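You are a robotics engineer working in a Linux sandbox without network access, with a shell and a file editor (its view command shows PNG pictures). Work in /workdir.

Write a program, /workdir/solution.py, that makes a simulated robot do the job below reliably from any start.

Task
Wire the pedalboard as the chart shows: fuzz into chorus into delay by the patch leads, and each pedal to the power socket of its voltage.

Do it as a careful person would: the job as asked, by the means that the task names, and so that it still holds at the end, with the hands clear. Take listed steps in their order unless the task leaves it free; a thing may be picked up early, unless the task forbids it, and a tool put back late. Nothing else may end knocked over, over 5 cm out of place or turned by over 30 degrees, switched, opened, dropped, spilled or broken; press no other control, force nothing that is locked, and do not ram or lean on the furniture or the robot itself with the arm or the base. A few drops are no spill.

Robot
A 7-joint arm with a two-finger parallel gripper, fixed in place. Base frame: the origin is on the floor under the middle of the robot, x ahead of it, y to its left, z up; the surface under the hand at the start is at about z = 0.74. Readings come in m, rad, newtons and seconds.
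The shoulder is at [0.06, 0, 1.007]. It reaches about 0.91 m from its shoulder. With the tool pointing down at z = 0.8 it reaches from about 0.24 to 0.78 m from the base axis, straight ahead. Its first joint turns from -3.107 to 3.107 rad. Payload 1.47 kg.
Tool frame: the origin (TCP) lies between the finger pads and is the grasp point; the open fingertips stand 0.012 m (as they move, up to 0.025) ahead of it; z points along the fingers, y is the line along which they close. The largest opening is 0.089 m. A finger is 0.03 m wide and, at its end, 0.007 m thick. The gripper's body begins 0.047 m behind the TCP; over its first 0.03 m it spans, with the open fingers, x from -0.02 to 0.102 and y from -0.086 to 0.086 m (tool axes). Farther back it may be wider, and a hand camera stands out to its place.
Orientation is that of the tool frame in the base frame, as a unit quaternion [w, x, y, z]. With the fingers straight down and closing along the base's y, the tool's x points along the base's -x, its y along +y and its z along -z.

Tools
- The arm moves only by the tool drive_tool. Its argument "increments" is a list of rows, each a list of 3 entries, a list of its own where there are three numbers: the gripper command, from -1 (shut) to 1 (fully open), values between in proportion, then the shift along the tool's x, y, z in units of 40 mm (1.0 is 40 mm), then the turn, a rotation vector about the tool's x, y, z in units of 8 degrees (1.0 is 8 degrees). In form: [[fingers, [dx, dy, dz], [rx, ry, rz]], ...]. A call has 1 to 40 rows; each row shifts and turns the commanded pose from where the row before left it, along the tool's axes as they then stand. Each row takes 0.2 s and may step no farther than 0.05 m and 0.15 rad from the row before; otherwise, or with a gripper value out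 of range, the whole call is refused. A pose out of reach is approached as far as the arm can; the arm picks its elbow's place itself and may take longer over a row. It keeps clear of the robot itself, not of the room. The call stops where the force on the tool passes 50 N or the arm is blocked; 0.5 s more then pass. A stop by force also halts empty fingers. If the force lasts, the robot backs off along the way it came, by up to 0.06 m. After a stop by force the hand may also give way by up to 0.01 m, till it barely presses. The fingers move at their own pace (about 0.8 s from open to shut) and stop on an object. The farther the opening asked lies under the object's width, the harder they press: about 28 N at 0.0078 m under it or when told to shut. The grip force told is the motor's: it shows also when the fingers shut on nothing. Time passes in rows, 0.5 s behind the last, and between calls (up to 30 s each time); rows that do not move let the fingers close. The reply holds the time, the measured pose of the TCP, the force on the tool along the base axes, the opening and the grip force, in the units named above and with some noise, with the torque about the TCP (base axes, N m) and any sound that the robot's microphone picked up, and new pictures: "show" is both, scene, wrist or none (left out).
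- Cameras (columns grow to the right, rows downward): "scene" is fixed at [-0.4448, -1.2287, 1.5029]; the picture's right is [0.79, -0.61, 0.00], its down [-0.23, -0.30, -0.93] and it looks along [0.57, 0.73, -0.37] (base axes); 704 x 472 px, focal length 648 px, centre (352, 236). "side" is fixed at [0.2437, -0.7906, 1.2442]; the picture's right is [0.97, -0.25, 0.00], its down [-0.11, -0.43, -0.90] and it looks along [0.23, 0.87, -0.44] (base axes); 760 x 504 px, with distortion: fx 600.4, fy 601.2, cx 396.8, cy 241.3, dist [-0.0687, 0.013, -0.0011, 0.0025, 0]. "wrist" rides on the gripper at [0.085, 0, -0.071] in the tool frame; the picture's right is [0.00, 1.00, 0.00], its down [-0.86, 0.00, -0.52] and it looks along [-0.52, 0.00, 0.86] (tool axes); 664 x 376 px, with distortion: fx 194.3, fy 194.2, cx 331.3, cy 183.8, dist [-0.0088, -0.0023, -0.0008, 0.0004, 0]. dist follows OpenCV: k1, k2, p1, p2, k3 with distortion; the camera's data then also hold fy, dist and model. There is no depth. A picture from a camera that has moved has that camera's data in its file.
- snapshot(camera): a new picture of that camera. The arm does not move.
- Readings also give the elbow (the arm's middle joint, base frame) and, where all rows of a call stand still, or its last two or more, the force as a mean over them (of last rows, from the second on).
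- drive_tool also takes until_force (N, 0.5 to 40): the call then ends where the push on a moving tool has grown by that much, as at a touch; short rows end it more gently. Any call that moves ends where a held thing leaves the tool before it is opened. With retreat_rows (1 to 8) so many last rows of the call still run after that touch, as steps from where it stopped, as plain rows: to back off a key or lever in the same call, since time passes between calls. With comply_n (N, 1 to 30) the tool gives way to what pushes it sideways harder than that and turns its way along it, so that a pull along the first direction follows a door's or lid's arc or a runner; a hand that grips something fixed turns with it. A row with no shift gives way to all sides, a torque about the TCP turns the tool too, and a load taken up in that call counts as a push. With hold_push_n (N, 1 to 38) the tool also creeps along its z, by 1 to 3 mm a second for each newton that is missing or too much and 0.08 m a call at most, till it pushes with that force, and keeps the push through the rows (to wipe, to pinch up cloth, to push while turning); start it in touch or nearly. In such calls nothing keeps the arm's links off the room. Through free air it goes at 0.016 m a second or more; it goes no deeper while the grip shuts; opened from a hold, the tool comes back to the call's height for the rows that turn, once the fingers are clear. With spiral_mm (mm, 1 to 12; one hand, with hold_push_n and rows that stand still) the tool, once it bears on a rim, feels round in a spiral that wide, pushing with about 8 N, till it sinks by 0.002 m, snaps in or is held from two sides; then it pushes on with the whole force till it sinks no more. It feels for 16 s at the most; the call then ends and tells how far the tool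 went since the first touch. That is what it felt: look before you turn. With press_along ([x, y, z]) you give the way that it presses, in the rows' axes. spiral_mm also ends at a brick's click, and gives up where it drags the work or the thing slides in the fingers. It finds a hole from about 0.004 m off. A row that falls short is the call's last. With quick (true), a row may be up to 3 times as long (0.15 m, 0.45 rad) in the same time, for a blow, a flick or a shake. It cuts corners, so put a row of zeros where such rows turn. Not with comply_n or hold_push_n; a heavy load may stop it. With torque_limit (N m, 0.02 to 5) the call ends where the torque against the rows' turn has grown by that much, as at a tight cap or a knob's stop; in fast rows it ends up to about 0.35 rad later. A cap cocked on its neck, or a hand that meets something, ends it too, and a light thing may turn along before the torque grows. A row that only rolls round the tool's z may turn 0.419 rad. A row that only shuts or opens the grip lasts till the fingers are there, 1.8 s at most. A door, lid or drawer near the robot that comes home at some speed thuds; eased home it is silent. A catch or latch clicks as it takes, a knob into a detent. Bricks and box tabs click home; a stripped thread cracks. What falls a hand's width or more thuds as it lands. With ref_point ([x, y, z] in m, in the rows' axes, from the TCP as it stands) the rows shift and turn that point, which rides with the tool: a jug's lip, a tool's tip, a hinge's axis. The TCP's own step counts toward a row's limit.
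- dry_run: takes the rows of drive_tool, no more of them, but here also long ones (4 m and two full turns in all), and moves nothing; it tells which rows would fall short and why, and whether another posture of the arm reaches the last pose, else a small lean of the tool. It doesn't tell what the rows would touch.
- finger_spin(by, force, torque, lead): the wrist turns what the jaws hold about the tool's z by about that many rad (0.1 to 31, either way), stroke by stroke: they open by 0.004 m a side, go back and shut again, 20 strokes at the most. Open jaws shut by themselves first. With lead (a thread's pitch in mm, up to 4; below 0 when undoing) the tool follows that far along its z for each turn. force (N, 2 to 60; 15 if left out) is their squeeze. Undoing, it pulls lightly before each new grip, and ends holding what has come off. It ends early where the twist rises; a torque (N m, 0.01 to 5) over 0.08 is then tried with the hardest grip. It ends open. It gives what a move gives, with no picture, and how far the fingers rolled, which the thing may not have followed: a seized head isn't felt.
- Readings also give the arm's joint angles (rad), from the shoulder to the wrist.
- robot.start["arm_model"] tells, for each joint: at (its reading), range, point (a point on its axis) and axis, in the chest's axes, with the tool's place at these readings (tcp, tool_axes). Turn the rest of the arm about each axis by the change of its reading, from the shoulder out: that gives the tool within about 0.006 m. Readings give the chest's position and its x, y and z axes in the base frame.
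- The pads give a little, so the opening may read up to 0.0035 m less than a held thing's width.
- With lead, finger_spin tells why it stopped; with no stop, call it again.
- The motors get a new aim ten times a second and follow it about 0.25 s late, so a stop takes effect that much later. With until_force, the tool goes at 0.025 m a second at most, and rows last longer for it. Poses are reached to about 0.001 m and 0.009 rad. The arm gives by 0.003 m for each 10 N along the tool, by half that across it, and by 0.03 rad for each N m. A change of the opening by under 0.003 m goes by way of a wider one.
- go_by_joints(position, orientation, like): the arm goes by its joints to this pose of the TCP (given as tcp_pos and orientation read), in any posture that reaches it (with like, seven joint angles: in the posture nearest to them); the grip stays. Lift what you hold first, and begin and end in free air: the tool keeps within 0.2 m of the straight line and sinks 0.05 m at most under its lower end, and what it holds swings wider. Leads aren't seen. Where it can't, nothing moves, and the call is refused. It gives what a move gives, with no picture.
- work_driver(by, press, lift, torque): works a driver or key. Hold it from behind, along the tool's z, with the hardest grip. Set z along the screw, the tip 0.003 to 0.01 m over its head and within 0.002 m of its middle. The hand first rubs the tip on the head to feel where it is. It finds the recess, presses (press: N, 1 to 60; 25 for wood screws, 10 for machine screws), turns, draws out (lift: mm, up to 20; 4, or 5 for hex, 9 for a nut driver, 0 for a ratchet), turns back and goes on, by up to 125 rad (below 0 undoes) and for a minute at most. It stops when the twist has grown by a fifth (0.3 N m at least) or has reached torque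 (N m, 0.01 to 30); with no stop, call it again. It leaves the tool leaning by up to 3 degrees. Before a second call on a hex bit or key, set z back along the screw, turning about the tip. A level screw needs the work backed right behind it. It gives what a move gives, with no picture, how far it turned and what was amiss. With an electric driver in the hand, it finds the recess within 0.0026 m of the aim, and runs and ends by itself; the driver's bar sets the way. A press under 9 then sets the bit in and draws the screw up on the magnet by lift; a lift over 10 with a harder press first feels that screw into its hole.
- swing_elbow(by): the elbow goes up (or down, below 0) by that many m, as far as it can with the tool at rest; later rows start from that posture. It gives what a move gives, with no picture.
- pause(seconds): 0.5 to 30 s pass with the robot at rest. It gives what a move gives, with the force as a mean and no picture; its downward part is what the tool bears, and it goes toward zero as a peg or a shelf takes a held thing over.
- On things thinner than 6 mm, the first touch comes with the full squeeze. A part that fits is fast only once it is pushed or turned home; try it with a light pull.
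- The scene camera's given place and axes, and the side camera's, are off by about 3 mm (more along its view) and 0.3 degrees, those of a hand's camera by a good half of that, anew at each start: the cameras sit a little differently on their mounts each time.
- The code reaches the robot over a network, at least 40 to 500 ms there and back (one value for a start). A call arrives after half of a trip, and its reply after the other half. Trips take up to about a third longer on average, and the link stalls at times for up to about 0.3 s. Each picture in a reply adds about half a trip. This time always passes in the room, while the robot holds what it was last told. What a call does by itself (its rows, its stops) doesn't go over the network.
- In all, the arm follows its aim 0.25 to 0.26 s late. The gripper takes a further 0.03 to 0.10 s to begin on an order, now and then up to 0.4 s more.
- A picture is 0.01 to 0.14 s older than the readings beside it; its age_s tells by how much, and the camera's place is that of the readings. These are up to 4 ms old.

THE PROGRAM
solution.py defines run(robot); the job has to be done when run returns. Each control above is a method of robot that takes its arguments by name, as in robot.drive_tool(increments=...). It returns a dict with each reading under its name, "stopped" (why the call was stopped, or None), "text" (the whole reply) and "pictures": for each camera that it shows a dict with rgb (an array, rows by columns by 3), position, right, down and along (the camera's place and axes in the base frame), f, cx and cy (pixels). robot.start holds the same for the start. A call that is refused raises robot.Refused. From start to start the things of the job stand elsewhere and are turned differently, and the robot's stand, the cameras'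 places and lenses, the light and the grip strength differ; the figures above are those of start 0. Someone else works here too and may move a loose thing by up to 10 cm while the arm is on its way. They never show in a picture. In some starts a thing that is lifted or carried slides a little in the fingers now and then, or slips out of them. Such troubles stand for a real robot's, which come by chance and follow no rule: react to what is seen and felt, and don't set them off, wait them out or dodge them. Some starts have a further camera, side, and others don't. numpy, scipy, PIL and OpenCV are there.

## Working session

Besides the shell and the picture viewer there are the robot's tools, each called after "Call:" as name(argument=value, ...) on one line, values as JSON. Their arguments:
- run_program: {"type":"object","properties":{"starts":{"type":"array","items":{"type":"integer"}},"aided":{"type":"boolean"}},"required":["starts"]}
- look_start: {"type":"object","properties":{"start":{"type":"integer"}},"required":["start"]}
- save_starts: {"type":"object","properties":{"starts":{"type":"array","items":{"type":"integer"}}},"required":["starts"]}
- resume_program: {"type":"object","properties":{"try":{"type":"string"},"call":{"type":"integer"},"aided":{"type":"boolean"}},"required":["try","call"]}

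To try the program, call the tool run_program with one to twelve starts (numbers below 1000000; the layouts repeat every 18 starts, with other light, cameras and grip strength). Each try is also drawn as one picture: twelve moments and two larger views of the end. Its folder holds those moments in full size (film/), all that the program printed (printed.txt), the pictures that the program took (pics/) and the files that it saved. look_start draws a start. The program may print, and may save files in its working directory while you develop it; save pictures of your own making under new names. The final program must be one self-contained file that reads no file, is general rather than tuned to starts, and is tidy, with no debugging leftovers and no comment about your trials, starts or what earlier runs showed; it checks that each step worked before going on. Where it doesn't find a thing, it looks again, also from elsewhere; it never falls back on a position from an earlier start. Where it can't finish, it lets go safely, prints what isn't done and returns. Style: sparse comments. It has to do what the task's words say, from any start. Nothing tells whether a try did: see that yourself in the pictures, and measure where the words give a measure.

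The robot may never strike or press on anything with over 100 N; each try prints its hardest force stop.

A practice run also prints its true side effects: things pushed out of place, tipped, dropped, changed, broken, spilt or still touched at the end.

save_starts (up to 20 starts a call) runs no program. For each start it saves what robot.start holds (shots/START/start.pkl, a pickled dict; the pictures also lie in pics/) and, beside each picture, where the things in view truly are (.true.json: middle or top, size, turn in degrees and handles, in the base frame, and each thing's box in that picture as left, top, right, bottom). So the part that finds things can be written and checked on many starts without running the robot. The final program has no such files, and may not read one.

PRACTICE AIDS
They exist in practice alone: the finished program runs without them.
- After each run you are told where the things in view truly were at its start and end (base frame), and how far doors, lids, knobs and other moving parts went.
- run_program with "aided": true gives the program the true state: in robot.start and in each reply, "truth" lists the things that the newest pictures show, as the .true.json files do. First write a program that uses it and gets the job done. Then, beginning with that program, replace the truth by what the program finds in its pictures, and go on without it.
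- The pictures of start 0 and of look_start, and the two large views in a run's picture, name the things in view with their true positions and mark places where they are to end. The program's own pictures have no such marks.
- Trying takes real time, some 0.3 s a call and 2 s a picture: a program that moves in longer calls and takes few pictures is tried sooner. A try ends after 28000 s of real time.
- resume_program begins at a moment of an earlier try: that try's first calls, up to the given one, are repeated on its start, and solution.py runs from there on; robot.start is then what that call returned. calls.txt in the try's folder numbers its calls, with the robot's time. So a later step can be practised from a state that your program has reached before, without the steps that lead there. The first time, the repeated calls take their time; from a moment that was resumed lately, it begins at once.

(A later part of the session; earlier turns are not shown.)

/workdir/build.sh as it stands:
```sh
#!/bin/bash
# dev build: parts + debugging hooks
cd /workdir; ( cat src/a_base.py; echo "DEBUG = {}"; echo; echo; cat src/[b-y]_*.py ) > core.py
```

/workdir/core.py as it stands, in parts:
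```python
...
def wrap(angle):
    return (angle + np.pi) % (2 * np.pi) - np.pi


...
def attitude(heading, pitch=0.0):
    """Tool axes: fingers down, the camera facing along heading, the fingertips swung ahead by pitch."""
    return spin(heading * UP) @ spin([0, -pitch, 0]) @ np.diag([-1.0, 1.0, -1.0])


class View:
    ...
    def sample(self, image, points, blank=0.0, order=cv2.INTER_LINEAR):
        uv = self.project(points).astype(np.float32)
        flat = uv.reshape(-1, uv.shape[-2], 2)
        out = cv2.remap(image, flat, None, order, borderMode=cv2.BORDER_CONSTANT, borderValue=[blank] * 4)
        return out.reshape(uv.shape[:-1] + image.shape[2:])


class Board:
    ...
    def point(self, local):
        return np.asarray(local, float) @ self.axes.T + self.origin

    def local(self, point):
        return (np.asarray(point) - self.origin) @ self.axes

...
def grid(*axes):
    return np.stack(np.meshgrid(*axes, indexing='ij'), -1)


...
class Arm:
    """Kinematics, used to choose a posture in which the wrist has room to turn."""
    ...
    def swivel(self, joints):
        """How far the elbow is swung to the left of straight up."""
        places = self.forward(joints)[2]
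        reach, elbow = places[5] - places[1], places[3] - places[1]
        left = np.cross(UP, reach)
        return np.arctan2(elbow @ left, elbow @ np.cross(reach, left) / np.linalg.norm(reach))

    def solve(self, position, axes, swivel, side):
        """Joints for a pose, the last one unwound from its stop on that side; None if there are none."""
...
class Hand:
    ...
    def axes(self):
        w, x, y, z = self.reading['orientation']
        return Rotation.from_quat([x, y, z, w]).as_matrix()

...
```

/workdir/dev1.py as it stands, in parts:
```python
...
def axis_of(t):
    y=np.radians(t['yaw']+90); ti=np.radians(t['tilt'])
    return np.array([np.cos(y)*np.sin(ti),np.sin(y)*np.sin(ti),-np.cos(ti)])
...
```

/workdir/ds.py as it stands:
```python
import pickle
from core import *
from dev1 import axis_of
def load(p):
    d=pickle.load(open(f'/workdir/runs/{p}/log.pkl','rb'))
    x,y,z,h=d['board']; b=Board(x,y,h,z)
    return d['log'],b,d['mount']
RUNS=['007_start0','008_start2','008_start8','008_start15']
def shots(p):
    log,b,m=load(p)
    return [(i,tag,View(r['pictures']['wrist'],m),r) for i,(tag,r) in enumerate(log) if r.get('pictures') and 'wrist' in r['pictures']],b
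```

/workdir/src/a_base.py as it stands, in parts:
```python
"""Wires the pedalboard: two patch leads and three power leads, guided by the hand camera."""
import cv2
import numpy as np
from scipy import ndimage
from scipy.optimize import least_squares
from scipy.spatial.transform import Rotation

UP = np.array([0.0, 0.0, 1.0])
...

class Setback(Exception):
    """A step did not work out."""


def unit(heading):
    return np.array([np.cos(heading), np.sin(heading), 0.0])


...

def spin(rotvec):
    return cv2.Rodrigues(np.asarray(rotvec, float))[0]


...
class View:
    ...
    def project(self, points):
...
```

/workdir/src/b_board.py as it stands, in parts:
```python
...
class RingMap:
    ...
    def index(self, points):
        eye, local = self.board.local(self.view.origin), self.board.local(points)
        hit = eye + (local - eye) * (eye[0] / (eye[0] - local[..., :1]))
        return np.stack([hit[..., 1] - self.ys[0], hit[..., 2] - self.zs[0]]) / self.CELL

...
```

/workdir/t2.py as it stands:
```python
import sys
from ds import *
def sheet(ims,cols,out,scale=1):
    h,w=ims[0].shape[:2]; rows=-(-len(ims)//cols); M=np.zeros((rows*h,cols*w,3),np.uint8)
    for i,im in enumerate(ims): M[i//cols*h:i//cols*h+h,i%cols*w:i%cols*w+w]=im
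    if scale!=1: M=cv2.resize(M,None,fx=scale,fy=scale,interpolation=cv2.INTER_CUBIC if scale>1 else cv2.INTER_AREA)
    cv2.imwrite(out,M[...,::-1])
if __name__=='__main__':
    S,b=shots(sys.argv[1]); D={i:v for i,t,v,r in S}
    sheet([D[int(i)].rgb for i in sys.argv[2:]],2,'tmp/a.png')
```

View /workdir/tmp/a.png

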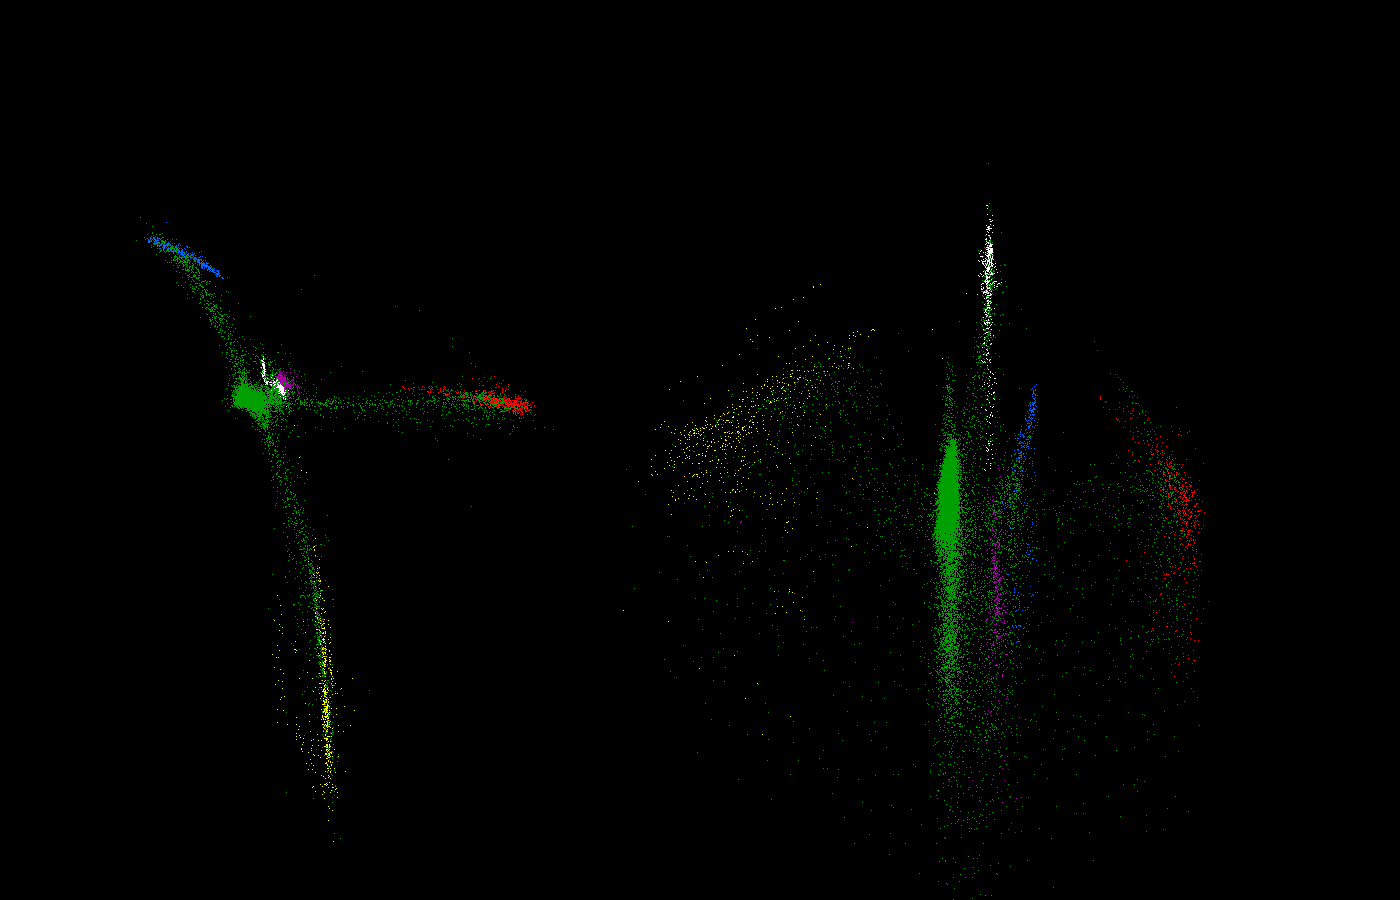

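```bash
cd /workdir; cat > src/c_leads.py <<'E'
def colour_maps(view, board):
    """For each lead, how much each pixel looks like it, judged against the colour of the mat."""
    logs = np.log(cv2.GaussianBlur(view.rgb.astype(np.float32), (0, 0), 0.6) + 6)
    tint = np.dstack([logs[..., 0] - logs[..., 1], logs[..., 2] - logs[..., 1], logs.mean(-1)])
    mat = board.point(grid(np.arange(-0.28, -0.03, 0.005), np.arange(-0.3, 0.27, 0.005), [0.0])[:, :, 0])
    red, blue, light = cv2.split(tint - np.nanmedian(view.sample(tint, mat, np.nan), (0, 1)).astype(np.float32))

    def ramp(x, low, high):
        return np.clip((x - low) / (high - low), 0, 1)

    grey = ramp(red + blue, 0.06, 0.17) * ramp(red, 0.42, 0.28) * ramp(blue, 0.26, 0.17) * ramp(blue, -0.06, 0.0) * ramp(red, -0.01, 0.04)
    return {
        'yellow': ramp(-blue, 0.35, 0.8) * ramp(red, 0.75, 0.55),
        'red': ramp(red, 0.35, 0.8) * ramp(-blue, 0.3, 0.15),
        'blue': ramp(blue, 0.2, 0.45) * ramp(red, 0.15, 0.0),
        'white': grey * ramp(light, 0.0, 0.4),
        'black': grey * ramp(light, 0.25, 0.0),
    }


E
./build.sh; cat > t4.py <<'E'
import sys
from ds import *
from t2 import sheet
dc=dict(yellow=(255,255,0),red=(255,0,0),black=(200,0,200),white=(255,255,255),blue=(0,100,255))
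def paint(M): return np.clip(sum(M[c][...,None]*np.array(dc[c]) for c in dc),0,255).astype(np.uint8)
if __name__=='__main__':
    S,b=shots(sys.argv[1]); D={i:v for i,t,v,r in S}
    ims=[]
    for i in sys.argv[2:]: v=D[int(i)]; ims+=[v.rgb,paint(colour_maps(v,b))]
    sheet(ims,2,'tmp/a.png')
E
python3 t4.py 008_start2 84 88 97
```

```text
(no output)
```

View /workdir/tmp/a.png

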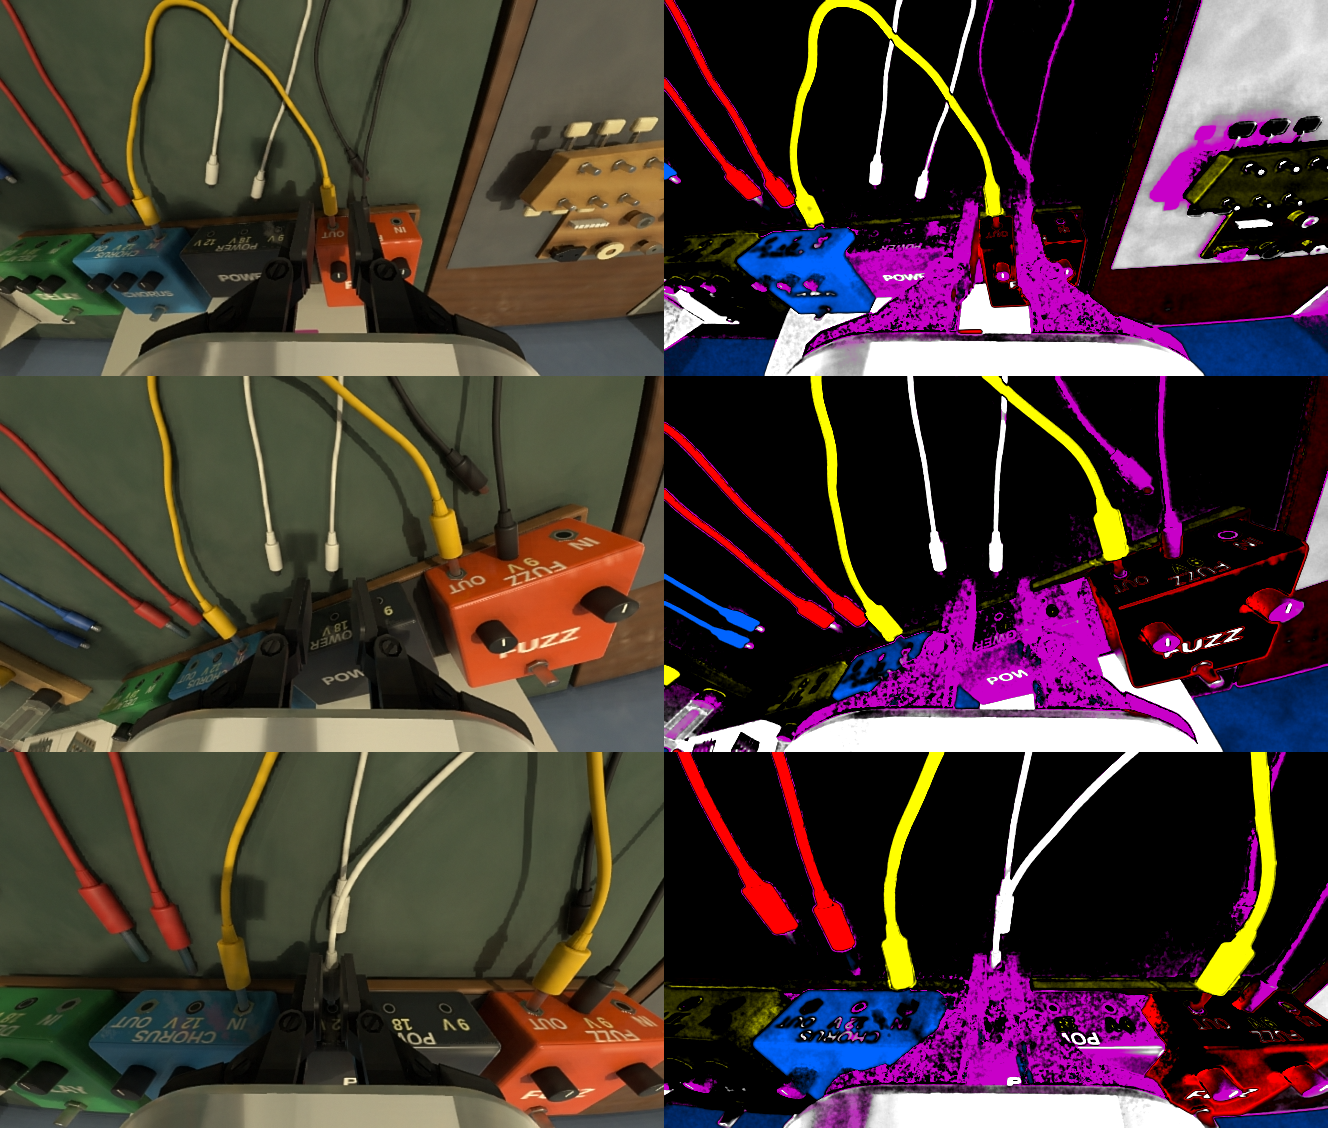

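```bash
cd /workdir; cat > t5.py <<'E'
from ds import *
for p in ['008_start2','008_start8']:
    log,b,m=load(p); arm=Arm(log[0][1]); print(p,arm.limits.round(2).tolist())
    out=[]
    for i,(tag,r) in enumerate(log):
        if tag in('over','hover','front','after','overview') and r.get('pictures'):
            J=np.array(r['joint angles']); w,x,y,z=r['orientation']; R=Rotation.from_quat([x,y,z,w]).as_matrix(); P=r['tcp_pos']
            tw=wrap(np.arctan2(-R[1,0],-R[0,0])-np.arctan2(P[1],P[0]-.06))
            out.append('%s sw%d tw%d J7 %.1f J2 %.1f'%(tag[:2],np.degrees(arm.swivel(J)),np.degrees(tw),J[6],J[1]))
    print(' | '.join(out))
log,b,m=load('008_start2'); arm=Arm(log[0][1])
for name,pose in dict(pick=(b.point([-0.1,-0.222,0.027]),attitude(b.heading+0.28)),ins=(b.point([-0.018,0.0655,0.058]),attitude(b.heading)),safeL=(b.point([-0.16,0,0.24]),attitude(b.heading+.3)),safeR=(b.point([-0.16,0,0.24]),attitude(b.heading-.3))).items():
    for side in(-1,1):
        print(name,side,[None if (j:=arm.solve(*pose,side*np.radians(s),side)) is None else round(j[6],1) for s in (15,30,45,60,75,88)])
E
python3 t5.py
```

```text
008_start2 [[-3.05, 3.05], [-2.02, 2.06], [-3.05, 3.05], [-0.05, 3.16], [-3.05, 3.05], [-1.66, 3.11], [-3.05, 3.05]]
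ov sw-31 tw-21 J7 -2.3 J2 0.6 | ov sw-30 tw-8 J7 -2.6 J2 0.6 | ho sw-27 tw-31 J7 -2.2 J2 0.5 | fr sw-35 tw-17 J7 -2.3 J2 0.8 | af sw-32 tw-17 J7 -2.4 J2 0.7 | ov sw-31 tw-21 J7 -2.4 J2 0.6 | ov sw-28 tw-8 J7 -2.6 J2 0.5 | ho sw-21 tw-39 J7 -2.2 J2 0.4 | fr sw-31 tw4 J7 -2.7 J2 0.7 | af sw-29 tw4 J7 -2.7 J2 0.6 | ov sw-28 tw0 J7 -2.7 J2 0.5 | ov sw-30 tw12 J7 -3.0 J2 0.6 | ho sw-31 tw11 J7 -2.9 J2 0.6 | fr sw-32 tw12 J7 -2.9 J2 0.7 | af sw-29 tw12 J7 -2.9 J2 0.6 | ov sw-29 tw10 J7 -2.9 J2 0.6 | ov sw-27 tw-2 J7 -2.7 J2 0.5 | ov sw-30 tw-22 J7 -2.3 J2 0.6 | ov sw-34 tw-34 J7 -2.1 J2 0.7 | ho sw-35 tw-18 J7 -2.4 J2 0.7 | fr sw-34 tw-20 J7 -2.3 J2 0.8 | af sw-34 tw-19 J7 -2.4 J2 0.8 | ov sw-29 tw-23 J7 -2.3 J2 0.6 | ov sw-33 tw-34 J7 -2.1 J2 0.7 | ov sw-26 tw-11 J7 -2.6 J2 0.5 | ov sw-25 tw1 J7 -2.8 J2 0.5 | ho sw-26 tw-35 J7 -2.1 J2 0.6 | fr sw-31 tw-2 J7 -2.6 J2 0.7 | af sw-31 tw-2 J7 -2.7 J2 0.6 | ov sw-26 tw-5 J7 -2.7 J2 0.5 | ov sw-27 tw-18 J7 -2.4 J2 0.5 | ov sw-27 tw11 J7 -3.0 J2 0.6 | ov sw-45 tw23 J7 -3.1 J2 0.9 | ov sw-54 tw24 J7 -3.1 J2 1.0 | ov sw-50 tw14 J7 -2.8 J2 0.9 | ov sw-50 tw7 J7 -2.7 J2 0.9 | ov sw-48 tw-17 J7 -2.3 J2 0.8
008_start8 [[-3.05, 3.05], [-2.02, 2.06], [-3.05, 3.05], [-0.05, 3.16], [-3.05, 3.05], [-1.66, 3.11], [-3.05, 3.05]]
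ov sw-36 tw-30 J7 -2.1 J2 0.7 | ov sw-33 tw-18 J7 -2.4 J2 0.6 | ho sw-37 tw-34 J7 -2.1 J2 0.8 | fr sw-38 tw-26 J7 -2.2 J2 0.8 | af sw-35 tw-26 J7 -2.2 J2 0.7 | ov sw-37 tw-35 J7 -2.1 J2 0.8 | ov sw-33 tw-24 J7 -2.3 J2 0.6 | ho sw-34 tw-35 J7 -2.1 J2 0.7 | fr sw-34 tw-5 J7 -2.5 J2 0.7 | af sw-31 tw-4 J7 -2.5 J2 0.6 | ov sw-30 tw-9 J7 -2.5 J2 0.6 | ov sw-31 tw3 J7 -2.8 J2 0.6 | ho sw-69 tw34 J7 -2.9 J2 1.2 | fr sw-67 tw2 J7 -2.4 J2 1.2 | af sw-65 tw2 J7 -2.4 J2 1.1 | ov sw-65 tw3 J7 -2.5 J2 1.1 | ov sw-64 tw-10 J7 -2.2 J2 1.1 | ov sw-61 tw-31 J7 -2.0 J2 1.0 | ov sw-62 tw-42 J7 -1.9 J2 1.1 | ho sw-59 tw-58 J7 -1.5 J2 1.1 | fr sw-63 tw-28 J7 -2.1 J2 1.2 | af sw-62 tw-27 J7 -2.1 J2 1.1 | ov sw-60 tw-34 J7 -1.9 J2 1.0 | ov sw-61 tw-44 J7 -1.9 J2 1.1 | ov sw-60 tw-21 J7 -2.1 J2 1.0 | ov sw-62 tw-8 J7 -2.3 J2 1.0 | ho sw-61 tw-18 J7 -2.1 J2 1.1 | fr sw-62 tw-11 J7 -2.2 J2 1.1 | af sw-61 tw-11 J7 -2.3 J2 1.1 | ov sw-60 tw-13 J7 -2.2 J2 1.0 | ov sw-59 tw-26 J7 -2.0 J2 1.0 | ov sw-63 tw2 J7 -2.5 J2 1.1 | ov sw-65 tw15 J7 -2.7 J2 1.1 | ho sw-64 tw10 J7 -2.6 J2 1.1 | fr sw-63 tw-16 J7 -2.2 J2 1.1 | af sw-61 tw-15 J7 -2.2 J2 1.1 | ov sw-62 tw1 J7 -2.5 J2 1.0 | ov sw-65 tw14 J7 -2.7 J2 1.1 | ho sw-55 tw-44 J7 -1.6 J2 1.0 | fr sw-64 tw12 J7 -2.7 J2 1.2 | af sw-62 tw12 J7 -2.7 J2 1.1 | ov sw-61 tw-1 J7 -2.5 J2 1.0 | ov sw-58 tw-27 J7 -2.1 J2 1.0
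pick -1 [None, None, None, None, None, None]
pick 1 [np.float64(2.1), np.float64(1.9), np.float64(1.8), np.float64(1.7), np.float64(1.7), np.float64(1.7)]
ins -1 [np.float64(-2.8), np.float64(-2.6), np.float64(-2.5), np.float64(-2.4), np.float64(-2.3), np.float64(-2.3)]
ins 1 [None, np.float64(2.8), np.float64(2.7), np.float64(2.6), np.float64(2.6), np.float64(2.5)]
safeL -1 [None, None, np.float64(-2.9), np.float64(-2.8), np.float64(-2.7), np.float64(-2.6)]
safeL 1 [np.float64(2.6), None, None, None, None, None]
safeR -1 [np.float64(-2.6), np.float64(-2.5), np.float64(-2.3), np.float64(-2.2), np.float64(-2.1), np.float64(-2.0)]
safeR 1 [None, None, None, None, None, None]
```

```bash
cd /workdir; python3 - <<'E'
s=open('src/a_base.py').read()
s=s.replace('''import cv2
import numpy as np
from scipy import ndimage
from scipy.optimize import least_squares
from scipy.spatial.transform import Rotation
''','''from typing import NamedTuple

import cv2
import numpy as np
from scipy import ndimage
from scipy.optimize import least_squares
from scipy.spatial.transform import Rotation
from scipy.special import expit
''')
s=s.replace('''class Setback(Exception):''','''class Lead(NamedTuple):
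    colour: str
    sockets: tuple
    radius: float
    body: float
    pin: float
    cable: float


PATCH = dict(radius=0.007, body=0.032, pin=0.030, cable=0.0025)
POWER = dict(radius=0.006, body=0.0265, pin=0.0095, cable=0.00175)
RELIEF = 0.010
CHART = [
    Lead('yellow', ('fuzz OUT', 'chorus IN'), **PATCH),
    Lead('red', ('chorus OUT', 'delay IN'), **PATCH),
    Lead('black', ('fuzz 9V', 'power 9V'), **POWER),
    Lead('white', ('chorus 12V', 'power 12V'), **POWER),
    Lead('blue', ('delay 18V', 'power 18V'), **POWER),
]


class Setback(Exception):''')
s=s.replace('''def spin(rotvec):''','''def ramp(x, low, high):
    return np.clip((x - low) / (high - low), 0, 1)


def spin(rotvec):''')
open('src/a_base.py','w').write(s)
E
cat > src/c_leads.py <<'E'
class Sight:
    """A picture of the hand camera, sorted into the colours of the leads as they compare with the mat."""

    def __init__(self, view, board, tcp, axes, opening):
        self.view = view
        half = opening / 2
        finger = [(0.017, half + 0.010, 0.028), (0.018, half + 0.016, -0.004), (0.02, half + 0.03, -0.025),
                  (0.02, 0.1, -0.045), (0.03, 0.1, -0.06)]
        gripper = self.mask(tcp + np.array(finger + [(x, -y, z) for x, y, z in finger[::-1]]) @ axes.T)
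        strips = np.linspace(-0.275, 0.275, 23)
        pedals = [board.point(grid([-0.001, 0.4], strips[i:i + 2], [0.016, 0.09])) for i in range(22)]
        ledge = [board.point(grid([-0.013, 0.0], strips[i:i + 2], [0.0, 0.017])) for i in range(22)]
        self.clear = 1 - gripper
        self.open = self.clear * (1 - np.max([self.mask(box.reshape(-1, 3), True) for box in pedals + ledge], 0))

        logs = np.log(cv2.GaussianBlur(view.rgb.astype(np.float32), (0, 0), 0.6) + 6)
        tint = np.dstack([logs[..., 0] - logs[..., 1], logs[..., 2] - logs[..., 1], logs.mean(-1)])
        mat = board.point(grid(np.arange(-0.28, -0.02, 0.005), np.arange(-0.3, 0.27, 0.005), [0.0])[:, :, 0])
        level = np.median(view.sample(tint, mat)[view.sample(self.open, mat) > 0.99], 0)
        red, blue, light = cv2.split(tint - level)
        grey = (ramp(red + blue, 0.07, 0.17) * ramp(red, -0.01, 0.04) * ramp(red, 0.42, 0.28)
                * ramp(blue, -0.03, 0.03) * ramp(blue, 0.26, 0.17))
        self.colours = {
            'yellow': ramp(-blue, 0.35, 0.8) * ramp(red, 0.75, 0.55),
            'red': ramp(red, 0.35, 0.8) * ramp(-blue, 0.3, 0.15),
            'blue': ramp(blue, 0.2, 0.45) * ramp(red, 0.15, 0.0),
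        }
        self.colours['white'] = grey * ramp(light, 0.05, 0.45) * (1 - self.others('white'))
        self.colours['black'] = grey * ramp(light, 0.25, 0.0) * (1 - self.others('black'))

    def mask(self, corners, convex=False):
        pixels = self.view.project(corners)
        pixels = np.round(pixels[(pixels != -99).any(1)]).astype(np.int32)
        image = np.zeros(self.view.rgb.shape[:2], np.float32)
        return cv2.fillPoly(image, [cv2.convexHull(pixels) if convex else pixels], 1.0) if len(pixels) else image

    def others(self, colour):
        rest = [image for name, image in self.colours.items() if name not in (colour, 'black')]
        return cv2.dilate(np.max(rest, 0), np.ones((3, 3), np.uint8))

    def read(self, colour, points, before_board=False):
        """How much of that colour shows toward the points, and how far nothing stands in the way."""
        own = self.colours[colour]
        known = (self.clear if before_board else self.open) * np.maximum(1 - self.others(colour), own)
        both = self.view.sample(np.dstack([own, known]), points)
        return both[..., 0], both[..., 1]


class Plug:
    """Pose of a plug: the middle of its body's front face and the way its pin points."""

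    def __init__(self, lead, nose, heading, rise=0.0):
        self.lead, self.nose, self.heading, self.rise = lead, np.array(nose, float), heading, rise
        self.axis = unit(heading) * np.cos(rise) + UP * np.sin(rise)

    def cover(self, eye, points):
        """How far body, strain relief with cable, and pin cover the rays from eye through the points."""
        ray, offset = points - eye, eye - self.nose
        along = ray @ self.axis
        across, aside = ray - along[..., None] * self.axis, offset - (offset @ self.axis) * self.axis
        speed = np.linalg.norm(across, axis=-1)
        nearest = -(across @ aside) / speed ** 2
        miss = np.linalg.norm(aside + nearest[..., None] * across, axis=-1)
        station = offset @ self.axis + nearest * along

        def tube(rear, front, radius):
            chord = np.abs(along) / speed * np.sqrt(np.maximum(radius ** 2 - miss ** 2, 1e-7))
            return expit(np.min([radius - miss, station + chord - rear, front - station + chord], 0) / 0.0005)

        lead = self.lead
        tail = np.maximum(tube(-lead.body - RELIEF, -0.01, 0.6 * lead.radius), tube(-0.1, -0.01, lead.cable))
        return tube(-lead.body, 0, lead.radius), tail, tube(0, lead.pin, 0.004)

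    def surroundings(self, sights, before_board=False):
        lead = self.lead
        spots = grid(np.arange(-lead.body - RELIEF - 0.012, 0.011, 0.001), np.linspace(-1, 1, 29) * (lead.radius + 0.005))
        for sight in sights:
            side = np.cross(self.axis, self.nose - sight.view.origin)
            points = self.nose + spots @ [self.axis, side / np.linalg.norm(side)]
            own, known = sight.read(lead.colour, points, before_board)
            body, _, pin = self.cover(sight.view.origin, points)
            yield sight.view.origin, points, own, known * np.maximum(1 - pin, body)

    def likeness(self, sights, before_board=False):
        """Near 1 if the sights show a plug right here, near 0 if not."""
        tally = np.zeros(5)
        for eye, points, own, known in self.surroundings(sights, before_board):
            body, tail, _ = self.cover(eye, points)
            rim, beside = body * (1 - tail), 1 - np.maximum(body, tail)
            tally += [np.sum(x) for x in (rim * known * own, rim * known, beside * known * own, beside * known, rim)]
        return tally[0] / max(tally[1], 0.7 * tally[4] / len(sights)) - tally[2] / max(tally[3], 1)

    def fitted(self, sights, bench):
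        """The pose nearby that best matches the outlines in the sights."""
        def pose(x):
            return Plug(self.lead, self.nose + x[:3], self.heading + x[3], self.rise + x[4])

        def misses(x):
            plug = pose(x)
            flat = [(plug.nose[2] - bench - self.lead.radius) / 0.0015, plug.rise / 0.05]
            return np.concatenate([flat] + [((np.maximum(*plug.cover(eye, points)[:2]) - own) * known).ravel()
                                            for eye, points, own, known in patches])

        patches = list(self.surroundings(sights))
        return pose(least_squares(misses, np.zeros(5), x_scale=[0.002] * 3 + [0.1] * 2, ftol=1e-3, max_nfev=15).x)


class Plan:
    """The mat before the board as a raster in the board's axes."""
    CELL = 0.0015
    XS = np.arange(-0.32, 0.02, CELL)
    YS = np.arange(-0.40, 0.36, CELL)

    def __init__(self, board, sights):
        self.board, self.sights = board, sights

    def layer(self, height):
        return self.board.point(grid(self.XS, self.YS, [height])[:, :, 0])

    def plugs(self, lead):
        """The plugs of a lead that lie on the mat, the plainest first."""
        readings = [sight.read(lead.colour, self.layer(lead.radius)) for sight in self.sights]
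        evidence = sum((2 * own - 1) * known for own, known in readings) / np.maximum(sum(k for _, k in readings), 1)
        ticks = np.arange(-24, 25) * self.CELL
        headings = np.radians(np.arange(-180, 180, 10))
        scores = []
        for heading in headings:
            along, across, _ = np.moveaxis(grid(ticks, ticks, [0])[:, :, 0] @ spin(heading * UP), -1, 0)
            ahead, aside = along - lead.body / 2, np.abs(across)
            body = (ahead < 0) & (ahead > -lead.body) & (aside < lead.radius)
            tail = (ahead < -lead.body) & (along > -0.034) & (aside < 0.004)
            halo = (ahead < 0.009) & (along > -0.034) & (aside < lead.radius + 0.006) & ~body & ~tail
            kernel = 0.42 * body / body.sum() + 0.08 * tail / tail.sum() - 0.5 * halo / halo.sum()
            scores.append(cv2.filter2D(evidence, -1, kernel, borderType=cv2.BORDER_CONSTANT))
        best = np.max(scores, 0)
        peaks = np.argwhere((best == ndimage.maximum_filter(best, 9)) & (best > 0.35))
        found = []
        for i, j in sorted(peaks, key=lambda p: -best[tuple(p)])[:5]:
            heading = self.board.heading + headings[np.argmax([score[i, j] for score in scores])]
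            nose = self.board.point([self.XS[i], self.YS[j], lead.radius]) + unit(heading) * lead.body / 2
            plug = Plug(lead, nose, heading).fitted(self.sights, self.board.origin[2])
            plug = plug.fitted(self.sights, self.board.origin[2])
            plug.coarse = best[i, j]
            found.append((plug.likeness(self.sights), plug))
        plugs = []
        for likeness, plug in sorted(found, key=lambda pair: -pair[0]):
            middle = plug.nose - plug.axis * lead.body / 2
            plug.like = likeness
            if all(np.linalg.norm(p.nose - p.axis * lead.body / 2 - middle) > 0.01 for p in plugs):
                plugs.append(plug)
        return plugs


E
./build.sh; cat >> ds.py <<'E'
def pose_of(r):
    w,x,y,z=r['orientation']; return np.array(r['tcp_pos']),Rotation.from_quat([x,y,z,w]).as_matrix()
def sight(v,b,r): return Sight(v,b,*pose_of(r),r['opening'])
FRONT={'patch':0.006,'power':0.0135}
def true_plugs(r,colour):
    return [(np.array(t['centre'])+axis_of(t)*FRONT[t['name'].split()[1]],axis_of(t)) for t in r['truth'] if t['name'].startswith(colour) and 'plug' in t['name']]
E
cat > t4.py <<'E'
import sys
from ds import *
from t2 import sheet
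dc=dict(yellow=(255,255,0),red=(255,0,0),black=(200,0,200),white=(255,255,255),blue=(0,100,255))
def paint(s):
    M=s.colours
    return (np.clip(sum(M[c][...,None]*np.array(dc[c]) for c in dc),0,255)*(0.3+0.7*s.open[...,None])+(1-s.clear[...,None])*[0,60,0]).astype(np.uint8)
if __name__=='__main__':
    S,b=shots(sys.argv[1]); D={i:(v,r) for i,t,v,r in S}
    ims=[]
    for i in sys.argv[2:]: v,r=D[int(i)]; ims+=[v.rgb,paint(sight(v,b,r))]
    sheet(ims,2,'tmp/a.png')
E
python3 t4.py 008_start2 19 88
```

```text
(no output)
```

View /workdir/tmp/a.png

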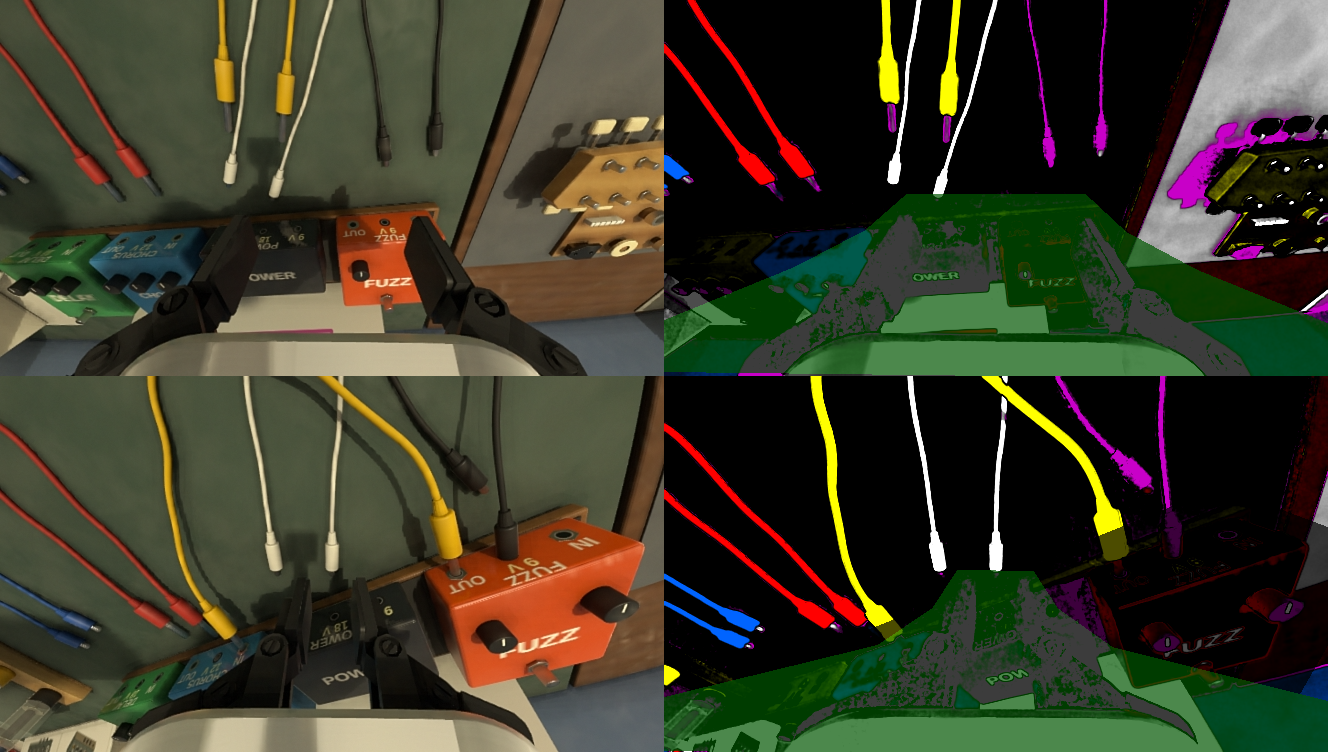

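```bash
cd /workdir; cat > t6.py <<'E'
from ds import *
import time,sys
E=[];FP=[];MISS=[]
for p in RUNS[1:]:
    S,b=shots(p); k=0
    while k<len(S)-1:
        if S[k][1]=='over' and S[k+1][1]=='over':
            g=S[k:k+2]
            if k+2<len(S) and S[k+2][1]=='hover': g=S[k:k+3]
            k+=len(g); t0=time.time()
            plan=Plan(b,[sight(v,b,r) for i,t,v,r in g]); yc=np.mean([b.local(v.origin)[1] for i,t,v,r in g[:2]])
            for lead in CHART:
                T=[(n,a) for n,a in true_plugs(g[0][3],lead.colour)]+[(n,a) for n,a in true_plugs(g[1][3],lead.colour)]
                T=[t for i,t in enumerate(T) if all(np.linalg.norm(t[0]-u[0])>0.005 for u in T[:i])]
                near=[t for t in T if abs(b.local(t[0])[1]-yc)<0.1 and t[0][2]<0.76]
                if not near and lead.colour!='black': continue
                F=plan.plugs(lead); used=set()
                for n,a in T:
                    f=min(F,key=lambda f:np.linalg.norm(f.nose-n)) if F else None
                    ok=f is not None and np.linalg.norm(f.nose-n)<0.008
                    if ok: used.add(id(f))
                    if not any(n is q[0] for q in near): continue
                    if ok:
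                        d=f.nose-n; E.append((d@a*1e3,d@np.cross(UP,a)*1e3,d[2]*1e3,np.degrees(wrap(f.heading-np.arctan2(a[1],a[0]))),np.degrees(f.rise),f.like,f.coarse,CHART.index(lead)))
                        if f.like<0.6 or abs(E[-1][3])>5 or np.linalg.norm(d)>0.003: print('poor',p,g[0][0],lead.colour,b.local(n).round(3),np.round(E[-1],2))
                    else: print('MISS',p,g[0][0],lead.colour,b.local(n).round(3))
                for f in F:
                    if id(f) not in used:
                        FP.append(f.like)
                        if f.like>0.45: print('FP',p,g[0][0],lead.colour,b.local(f.nose).round(3),round(f.like,2),round(f.coarse,2))
        else: k+=1
    print('time per group',time.time()-t0)
E=np.array(E)
for c in range(5): e=E[E[:,7]==c]; print(CHART[c].colour,len(e),e.mean(0).round(2)[:7],e.std(0).round(2)[:7])
print(np.percentile(FP,[50,90,99]))
E
python3 t6.py
```

```text
poor 008_start2 68 black [-0.069  0.26   0.007] [ 3.76 -0.17 -0.46 -0.68  0.98  0.64  0.73  2.  ]
poor 008_start2 68 black [-0.062  0.21   0.007] [ 3.63 -1.45 -2.14 -0.77 -2.29  0.64  0.74  2.  ]
poor 008_start2 84 black [-0.045  0.208  0.007] [ 3.67 -1.78  0.22 -2.78 -0.39  0.52  0.63  2.  ]
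time per group 1.4060847759246826
poor 008_start8 35 black [-0.096  0.225  0.006] [1.28 0.63 0.31 1.   1.23 0.54 0.72 2.  ]
poor 008_start8 87 black [-0.051  0.226  0.006] [ 0.83 -1.47 -1.72 -2.4  -3.72  0.45  0.58  2.  ]
time per group 4.674359321594238
poor 008_start15 19 black [-0.055  0.182  0.006] [ 4.28  0.36  0.41  0.43 -0.59  0.56  0.78  2.  ]
FP 008_start15 19 black [-0.007  0.34   0.009] 0.46 0.51
poor 008_start15 35 black [-0.055  0.182  0.006] [ 3.84  0.84 -0.3   1.27 -2.1   0.55  0.78  2.  ]
FP 008_start15 35 black [-0.006  0.341  0.007] 0.54 0.52
poor 008_start15 51 white [-0.044 -0.034  0.006] [3.83 1.1  1.28 1.26 0.89 0.47 0.72 3.  ]
poor 008_start15 67 white [-0.044 -0.034  0.006] [ 3.32  1.63  0.1   2.45 -1.22  0.49  0.74  3.  ]
poor 008_start15 83 black [-0.058  0.234  0.006] [ 3.11  0.15  1.25 -0.36 -0.11  0.69  0.78  2.  ]
poor 008_start15 83 black [-0.055  0.182  0.006] [ 5.26 -0.89 -1.67 -2.21 -4.02  0.54  0.75  2.  ]
FP 008_start15 83 black [-0.011  0.34   0.01 ] 0.48 0.48
poor 008_start15 90 black [-0.057  0.233  0.006] [ 3.49  0.06  0.55 -0.28 -0.42  0.61  0.75  2.  ]
poor 008_start15 90 black [-0.055  0.182  0.006] [ 2.59 -0.74 -1.27 -1.43 -1.65  0.6   0.77  2.  ]
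FP 008_start15 90 black [-0.025  0.342  0.008] 0.46 0.39
poor 008_start15 106 black [-0.047  0.179  0.006] [ 3.55 -0.3  -1.02 -1.24 -1.9   0.55  0.7   2.  ]
FP 008_start15 108 black [-0.004  0.343  0.008] 0.52 0.45
FP 008_start15 108 black [-0.043 -0.034  0.006] 0.49 0.42
poor 008_start15 108 white [-0.044 -0.034  0.006] [-1.55 -0.49  0.66 -2.13 -4.49  0.43  0.65  3.  ]
FP 008_start15 124 black [-0.007  0.342  0.009] 0.49 0.42
poor 008_start15 124 white [-0.03  -0.036  0.006] [-1.37  2.38  5.94  2.99 -5.16  0.47  0.55  3.  ]
FP 008_start15 126 black [-0.029 -0.035  0.007] 0.49 0.37
FP 008_start15 128 black [-0.029 -0.036  0.007] 0.48 0.36
time per group 2.0003156661987305
yellow 20 [-0.09 -0.46  0.37 -0.02  1.25  0.81  0.79] [0.44 0.54 0.81 0.45 0.88 0.02 0.05]
red 16 [ 0.19 -0.2   0.06  0.2   0.79  0.82  0.8 ] [0.37 0.32 0.53 0.3  0.53 0.02 0.04]
black 14 [ 3.1  -0.3  -0.5  -0.54 -1.15  0.58  0.73] [1.17 0.82 0.95 1.33 1.5  0.06 0.06]
white 20 [0.6  0.21 0.87 0.21 0.2  0.65 0.78] [1.27 0.76 1.28 1.12 1.92 0.1  0.08]
blue 13 [-0.33 -0.31  0.05  0.08  1.04  0.82  0.83] [0.35 0.3  0.6  0.32 0.5  0.   0.02]
[0.06558592 0.33141025 0.49038196]
```

```bash
cd /workdir; cat > t7.py <<'E'
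from ds import *
from t2 import sheet
from t4 import paint
import sys
def crop(p,i,colour,loc):
    S,b=shots(p); v,r=[(v,r) for j,t,v,r in S if j==i][0]; s=sight(v,b,r)
    n,a=min(true_plugs(r,colour),key=lambda t:np.linalg.norm(b.local(t[0])[:2]-loc))
    lead=[l for l in CHART if l.colour==colour][0]; plug=Plug(lead,n,np.arctan2(a[1],a[0]))
    side=np.cross(a,n-v.origin); side/=np.linalg.norm(side)
    pts=n+grid(np.arange(-0.05,0.02,0.0002),np.arange(-0.016,0.016,0.0002))@[a,side]
    A=v.sample(v.rgb,pts,order=cv2.INTER_CUBIC); A=np.clip(A.astype(float)*(2.2 if colour=='black' else 1.3),0,255).astype(np.uint8); B=v.sample(paint(s),pts)
    c=np.maximum(*plug.cover(v.origin,pts)[:2])>0.5; e=c^ndimage.binary_erosion(c); B[e]=(0,255,0)
    return [A,B]
if __name__=='__main__':
    L=[('008_start2',68,'black',(-0.069,0.26)),('008_start2',69,'black',(-0.069,0.26)),('008_start2',70,'black',(-0.069,0.26)),('008_start8',87,'black',(-0.05,0.226)),
       ('008_start15',83,'black',(-0.055,0.182)),('008_start15',84,'black',(-0.055,0.182)),('008_start15',51,'white',(-0.044,-0.034)),('008_start15',52,'white',(-0.044,-0.034)),('008_start15',124,'white',(-0.03,-0.034)),('008_start15',125,'white',(-0.03,-0.034)),('008_start2',84,'white',(-0.03,0.08)),('008_start2',19,'yellow',(-0.1,0.1))]
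    sheet(sum([crop(*x) for x in L],[]),8,'tmp/a.png')
E
python3 t7.py
```

```text
(no output)
```

View /workdir/tmp/a.png

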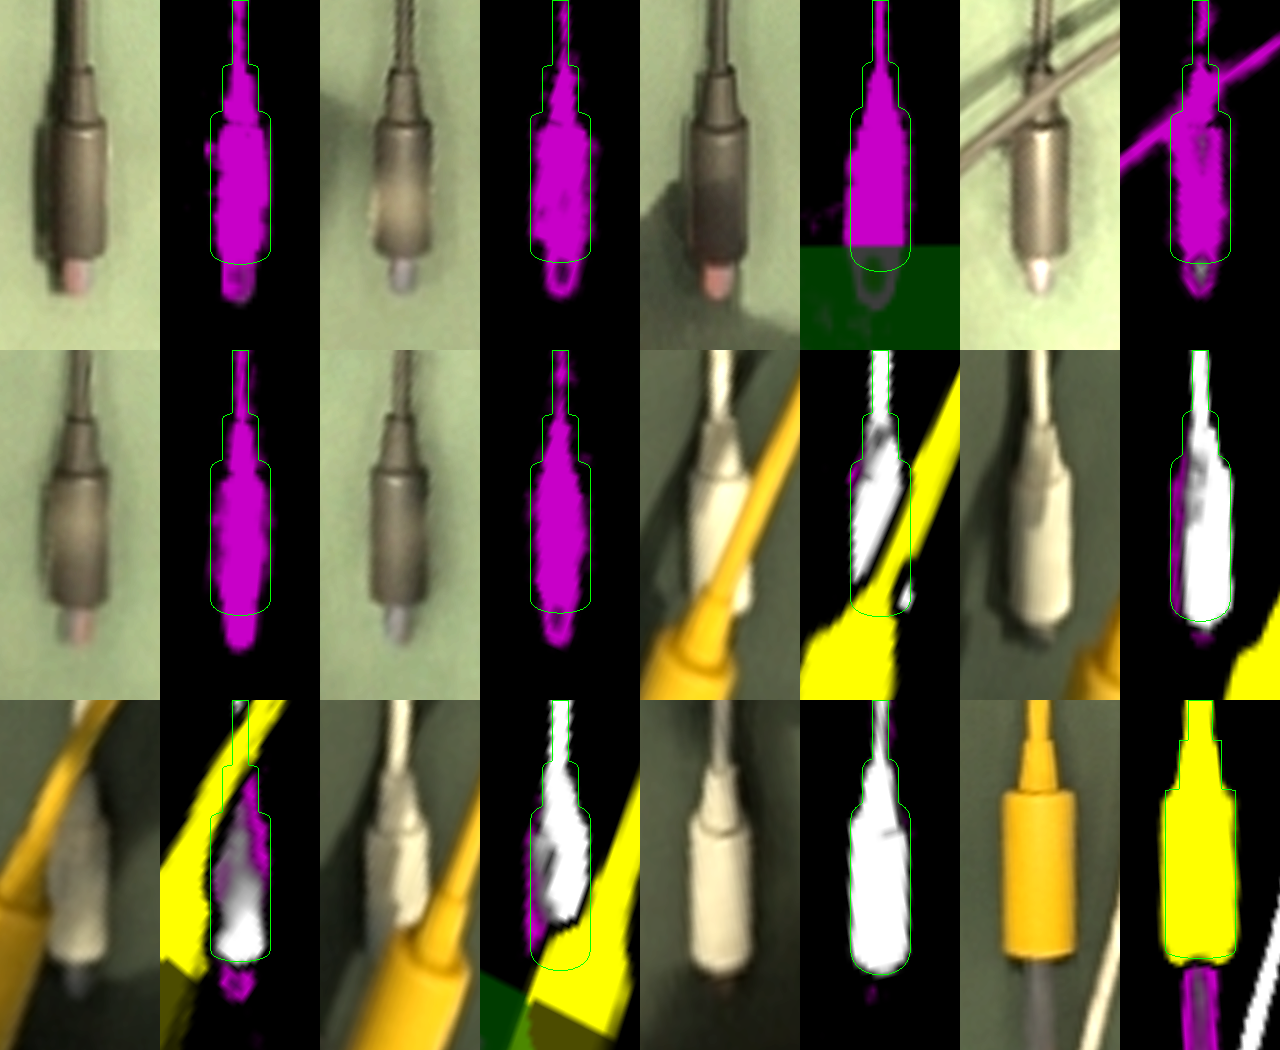

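```bash
cd /workdir; python3 - <<'E'
s=open('src/c_leads.py').read()
s=s.replace('''        self.colours['white'] = grey * ramp(light, 0.05, 0.45) * (1 - self.others('white'))
        self.colours['black'] = grey * ramp(light, 0.25, 0.0) * (1 - self.others('black'))
''','''        bare = ramp(np.hypot(red, blue), 0.12, 0.06) * self.open + 1e-3
        light = light - 0.8 * cv2.GaussianBlur(light * bare, (0, 0), 6) / cv2.GaussianBlur(bare, (0, 0), 6)
        self.light = light
        self.colours['white'] = grey * ramp(light, 0.2, 0.5) * (1 - self.others('white'))
        self.colours['black'] = grey * ramp(light, 0.45, 0.2) * (1 - self.others('black'))
''')
s=s.replace('''        rest = [image for name, image in self.colours.items() if name not in (colour, 'black')]
        return cv2.dilate(np.max(rest, 0), np.ones((3, 3), np.uint8))
''','''        return np.max([image if name == 'black' else cv2.dilate(image, np.ones((3, 3), np.uint8))
                       for name, image in self.colours.items() if name != colour], 0)
''')
s=s.replace('''        tail = np.maximum(tube(-lead.body - RELIEF, -0.01, 0.6 * lead.radius), tube(-0.1, -0.01, lead.cable))
        return tube(-lead.body, 0, lead.radius), tail, tube(0, lead.pin, 0.004)
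''','''        taper = np.interp(station, [-lead.body - RELIEF, -lead.body], [1.2 * lead.cable, 0.6 * lead.radius])
        rest = np.maximum(tube(-lead.body - RELIEF, -0.01, taper), tube(-0.1, -0.01, lead.cable))
        if lead.colour == 'black':
            rest = np.maximum(rest, tube(-0.01, lead.pin, 0.0028))
        return tube(-lead.body, 0, lead.radius), rest
''')
s=s.replace('"""How far body, strain relief with cable, and pin cover the rays from eye through the points."""','"""How far the body, and the thinner parts of its colour, cover the rays from eye through the points."""')
s=s.replace('''            own, known = sight.read(lead.colour, points, before_board)
            body, _, pin = self.cover(sight.view.origin, points)
            yield sight.view.origin, points, own, known * np.maximum(1 - pin, body)
''','''            yield sight.view.origin, points, *sight.read(lead.colour, points, before_board)
''')
s=s.replace("body, tail, _ = self.cover(eye, points)","body, rest = self.cover(eye, points)").replace("body * (1 - tail), 1 - np.maximum(body, tail)","body * (1 - rest), 1 - np.maximum(body, rest)")
s=s.replace("np.maximum(*plug.cover(eye, points)[:2])","np.maximum(*plug.cover(eye, points))")
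s=s.replace("ramp(red + blue, 0.07, 0.17)","ramp(red + blue, 0.06, 0.15)")
open('src/c_leads.py','w').write(s)
E
./build.sh; python3 t6.py; python3 t7.py
```

```text
poor 008_start2 84 black [-0.045  0.208  0.007] [ 0.9  -1.85 -0.62 -3.32 -2.12  0.48  0.62  2.  ]
time per group 1.5036253929138184
poor 008_start8 35 black [-0.096  0.225  0.006] [-0.97  0.21 -0.12  0.32  0.43  0.48  0.74  2.  ]
poor 008_start8 71 black [-0.077  0.273  0.006] [-0.74  0.44 -0.97  1.11 -0.96  0.57  0.76  2.  ]
poor 008_start8 71 black [-0.096  0.225  0.006] [-0.93 -0.25 -0.26 -0.14 -0.22  0.59  0.76  2.  ]
MISS 008_start8 87 black [-0.051  0.226  0.006]
time per group 4.345868825912476
poor 008_start15 19 black [-0.055  0.182  0.006] [-0.51  0.27  0.5   0.12 -0.32  0.52  0.79  2.  ]
FP 008_start15 19 black [-0.224  0.347  0.013] 0.45 0.43
poor 008_start15 35 black [-0.055  0.182  0.006] [ 0.09  0.45 -0.12  0.64 -1.91  0.48  0.79  2.  ]
poor 008_start15 83 black [-0.055  0.182  0.006] [ 0.17 -0.24 -0.45 -1.35 -2.15  0.5   0.76  2.  ]
poor 008_start15 90 black [-0.057  0.233  0.006] [-0.03  0.14  0.35 -0.21 -0.96  0.58  0.76  2.  ]
poor 008_start15 90 black [-0.055  0.182  0.006] [-0.81 -0.43 -0.45 -1.14 -0.7   0.54  0.78  2.  ]
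poor 008_start15 106 black [-0.047  0.179  0.006] [-0.43 -0.13 -0.74 -1.3  -1.59  0.5   0.71  2.  ]
FP 008_start15 124 white [-0.106 -0.226  0.006] 0.46 0.36
time per group 1.792557954788208
yellow 20 [-0.24 -0.46  0.57 -0.03  1.54  0.8   0.79] [0.47 0.58 0.87 0.47 0.9  0.02 0.05]
red 16 [-0.02 -0.19  0.25  0.2   1.07  0.81  0.8 ] [0.4  0.32 0.53 0.32 0.42 0.03 0.04]
black 13 [-0.1  -0.19 -0.27 -0.53 -0.88  0.55  0.75] [0.69 0.64 0.66 1.07 0.89 0.06 0.04]
white 20 [-0.28  0.05  0.73  0.08  1.09  0.72  0.81] [0.67 0.32 0.5  0.43 0.68 0.04 0.04]
blue 13 [-0.45 -0.27  0.3   0.09  1.36  0.81  0.83] [0.42 0.3  0.62 0.39 0.54 0.   0.02]
[0.0641337  0.26600954 0.41510487]
```

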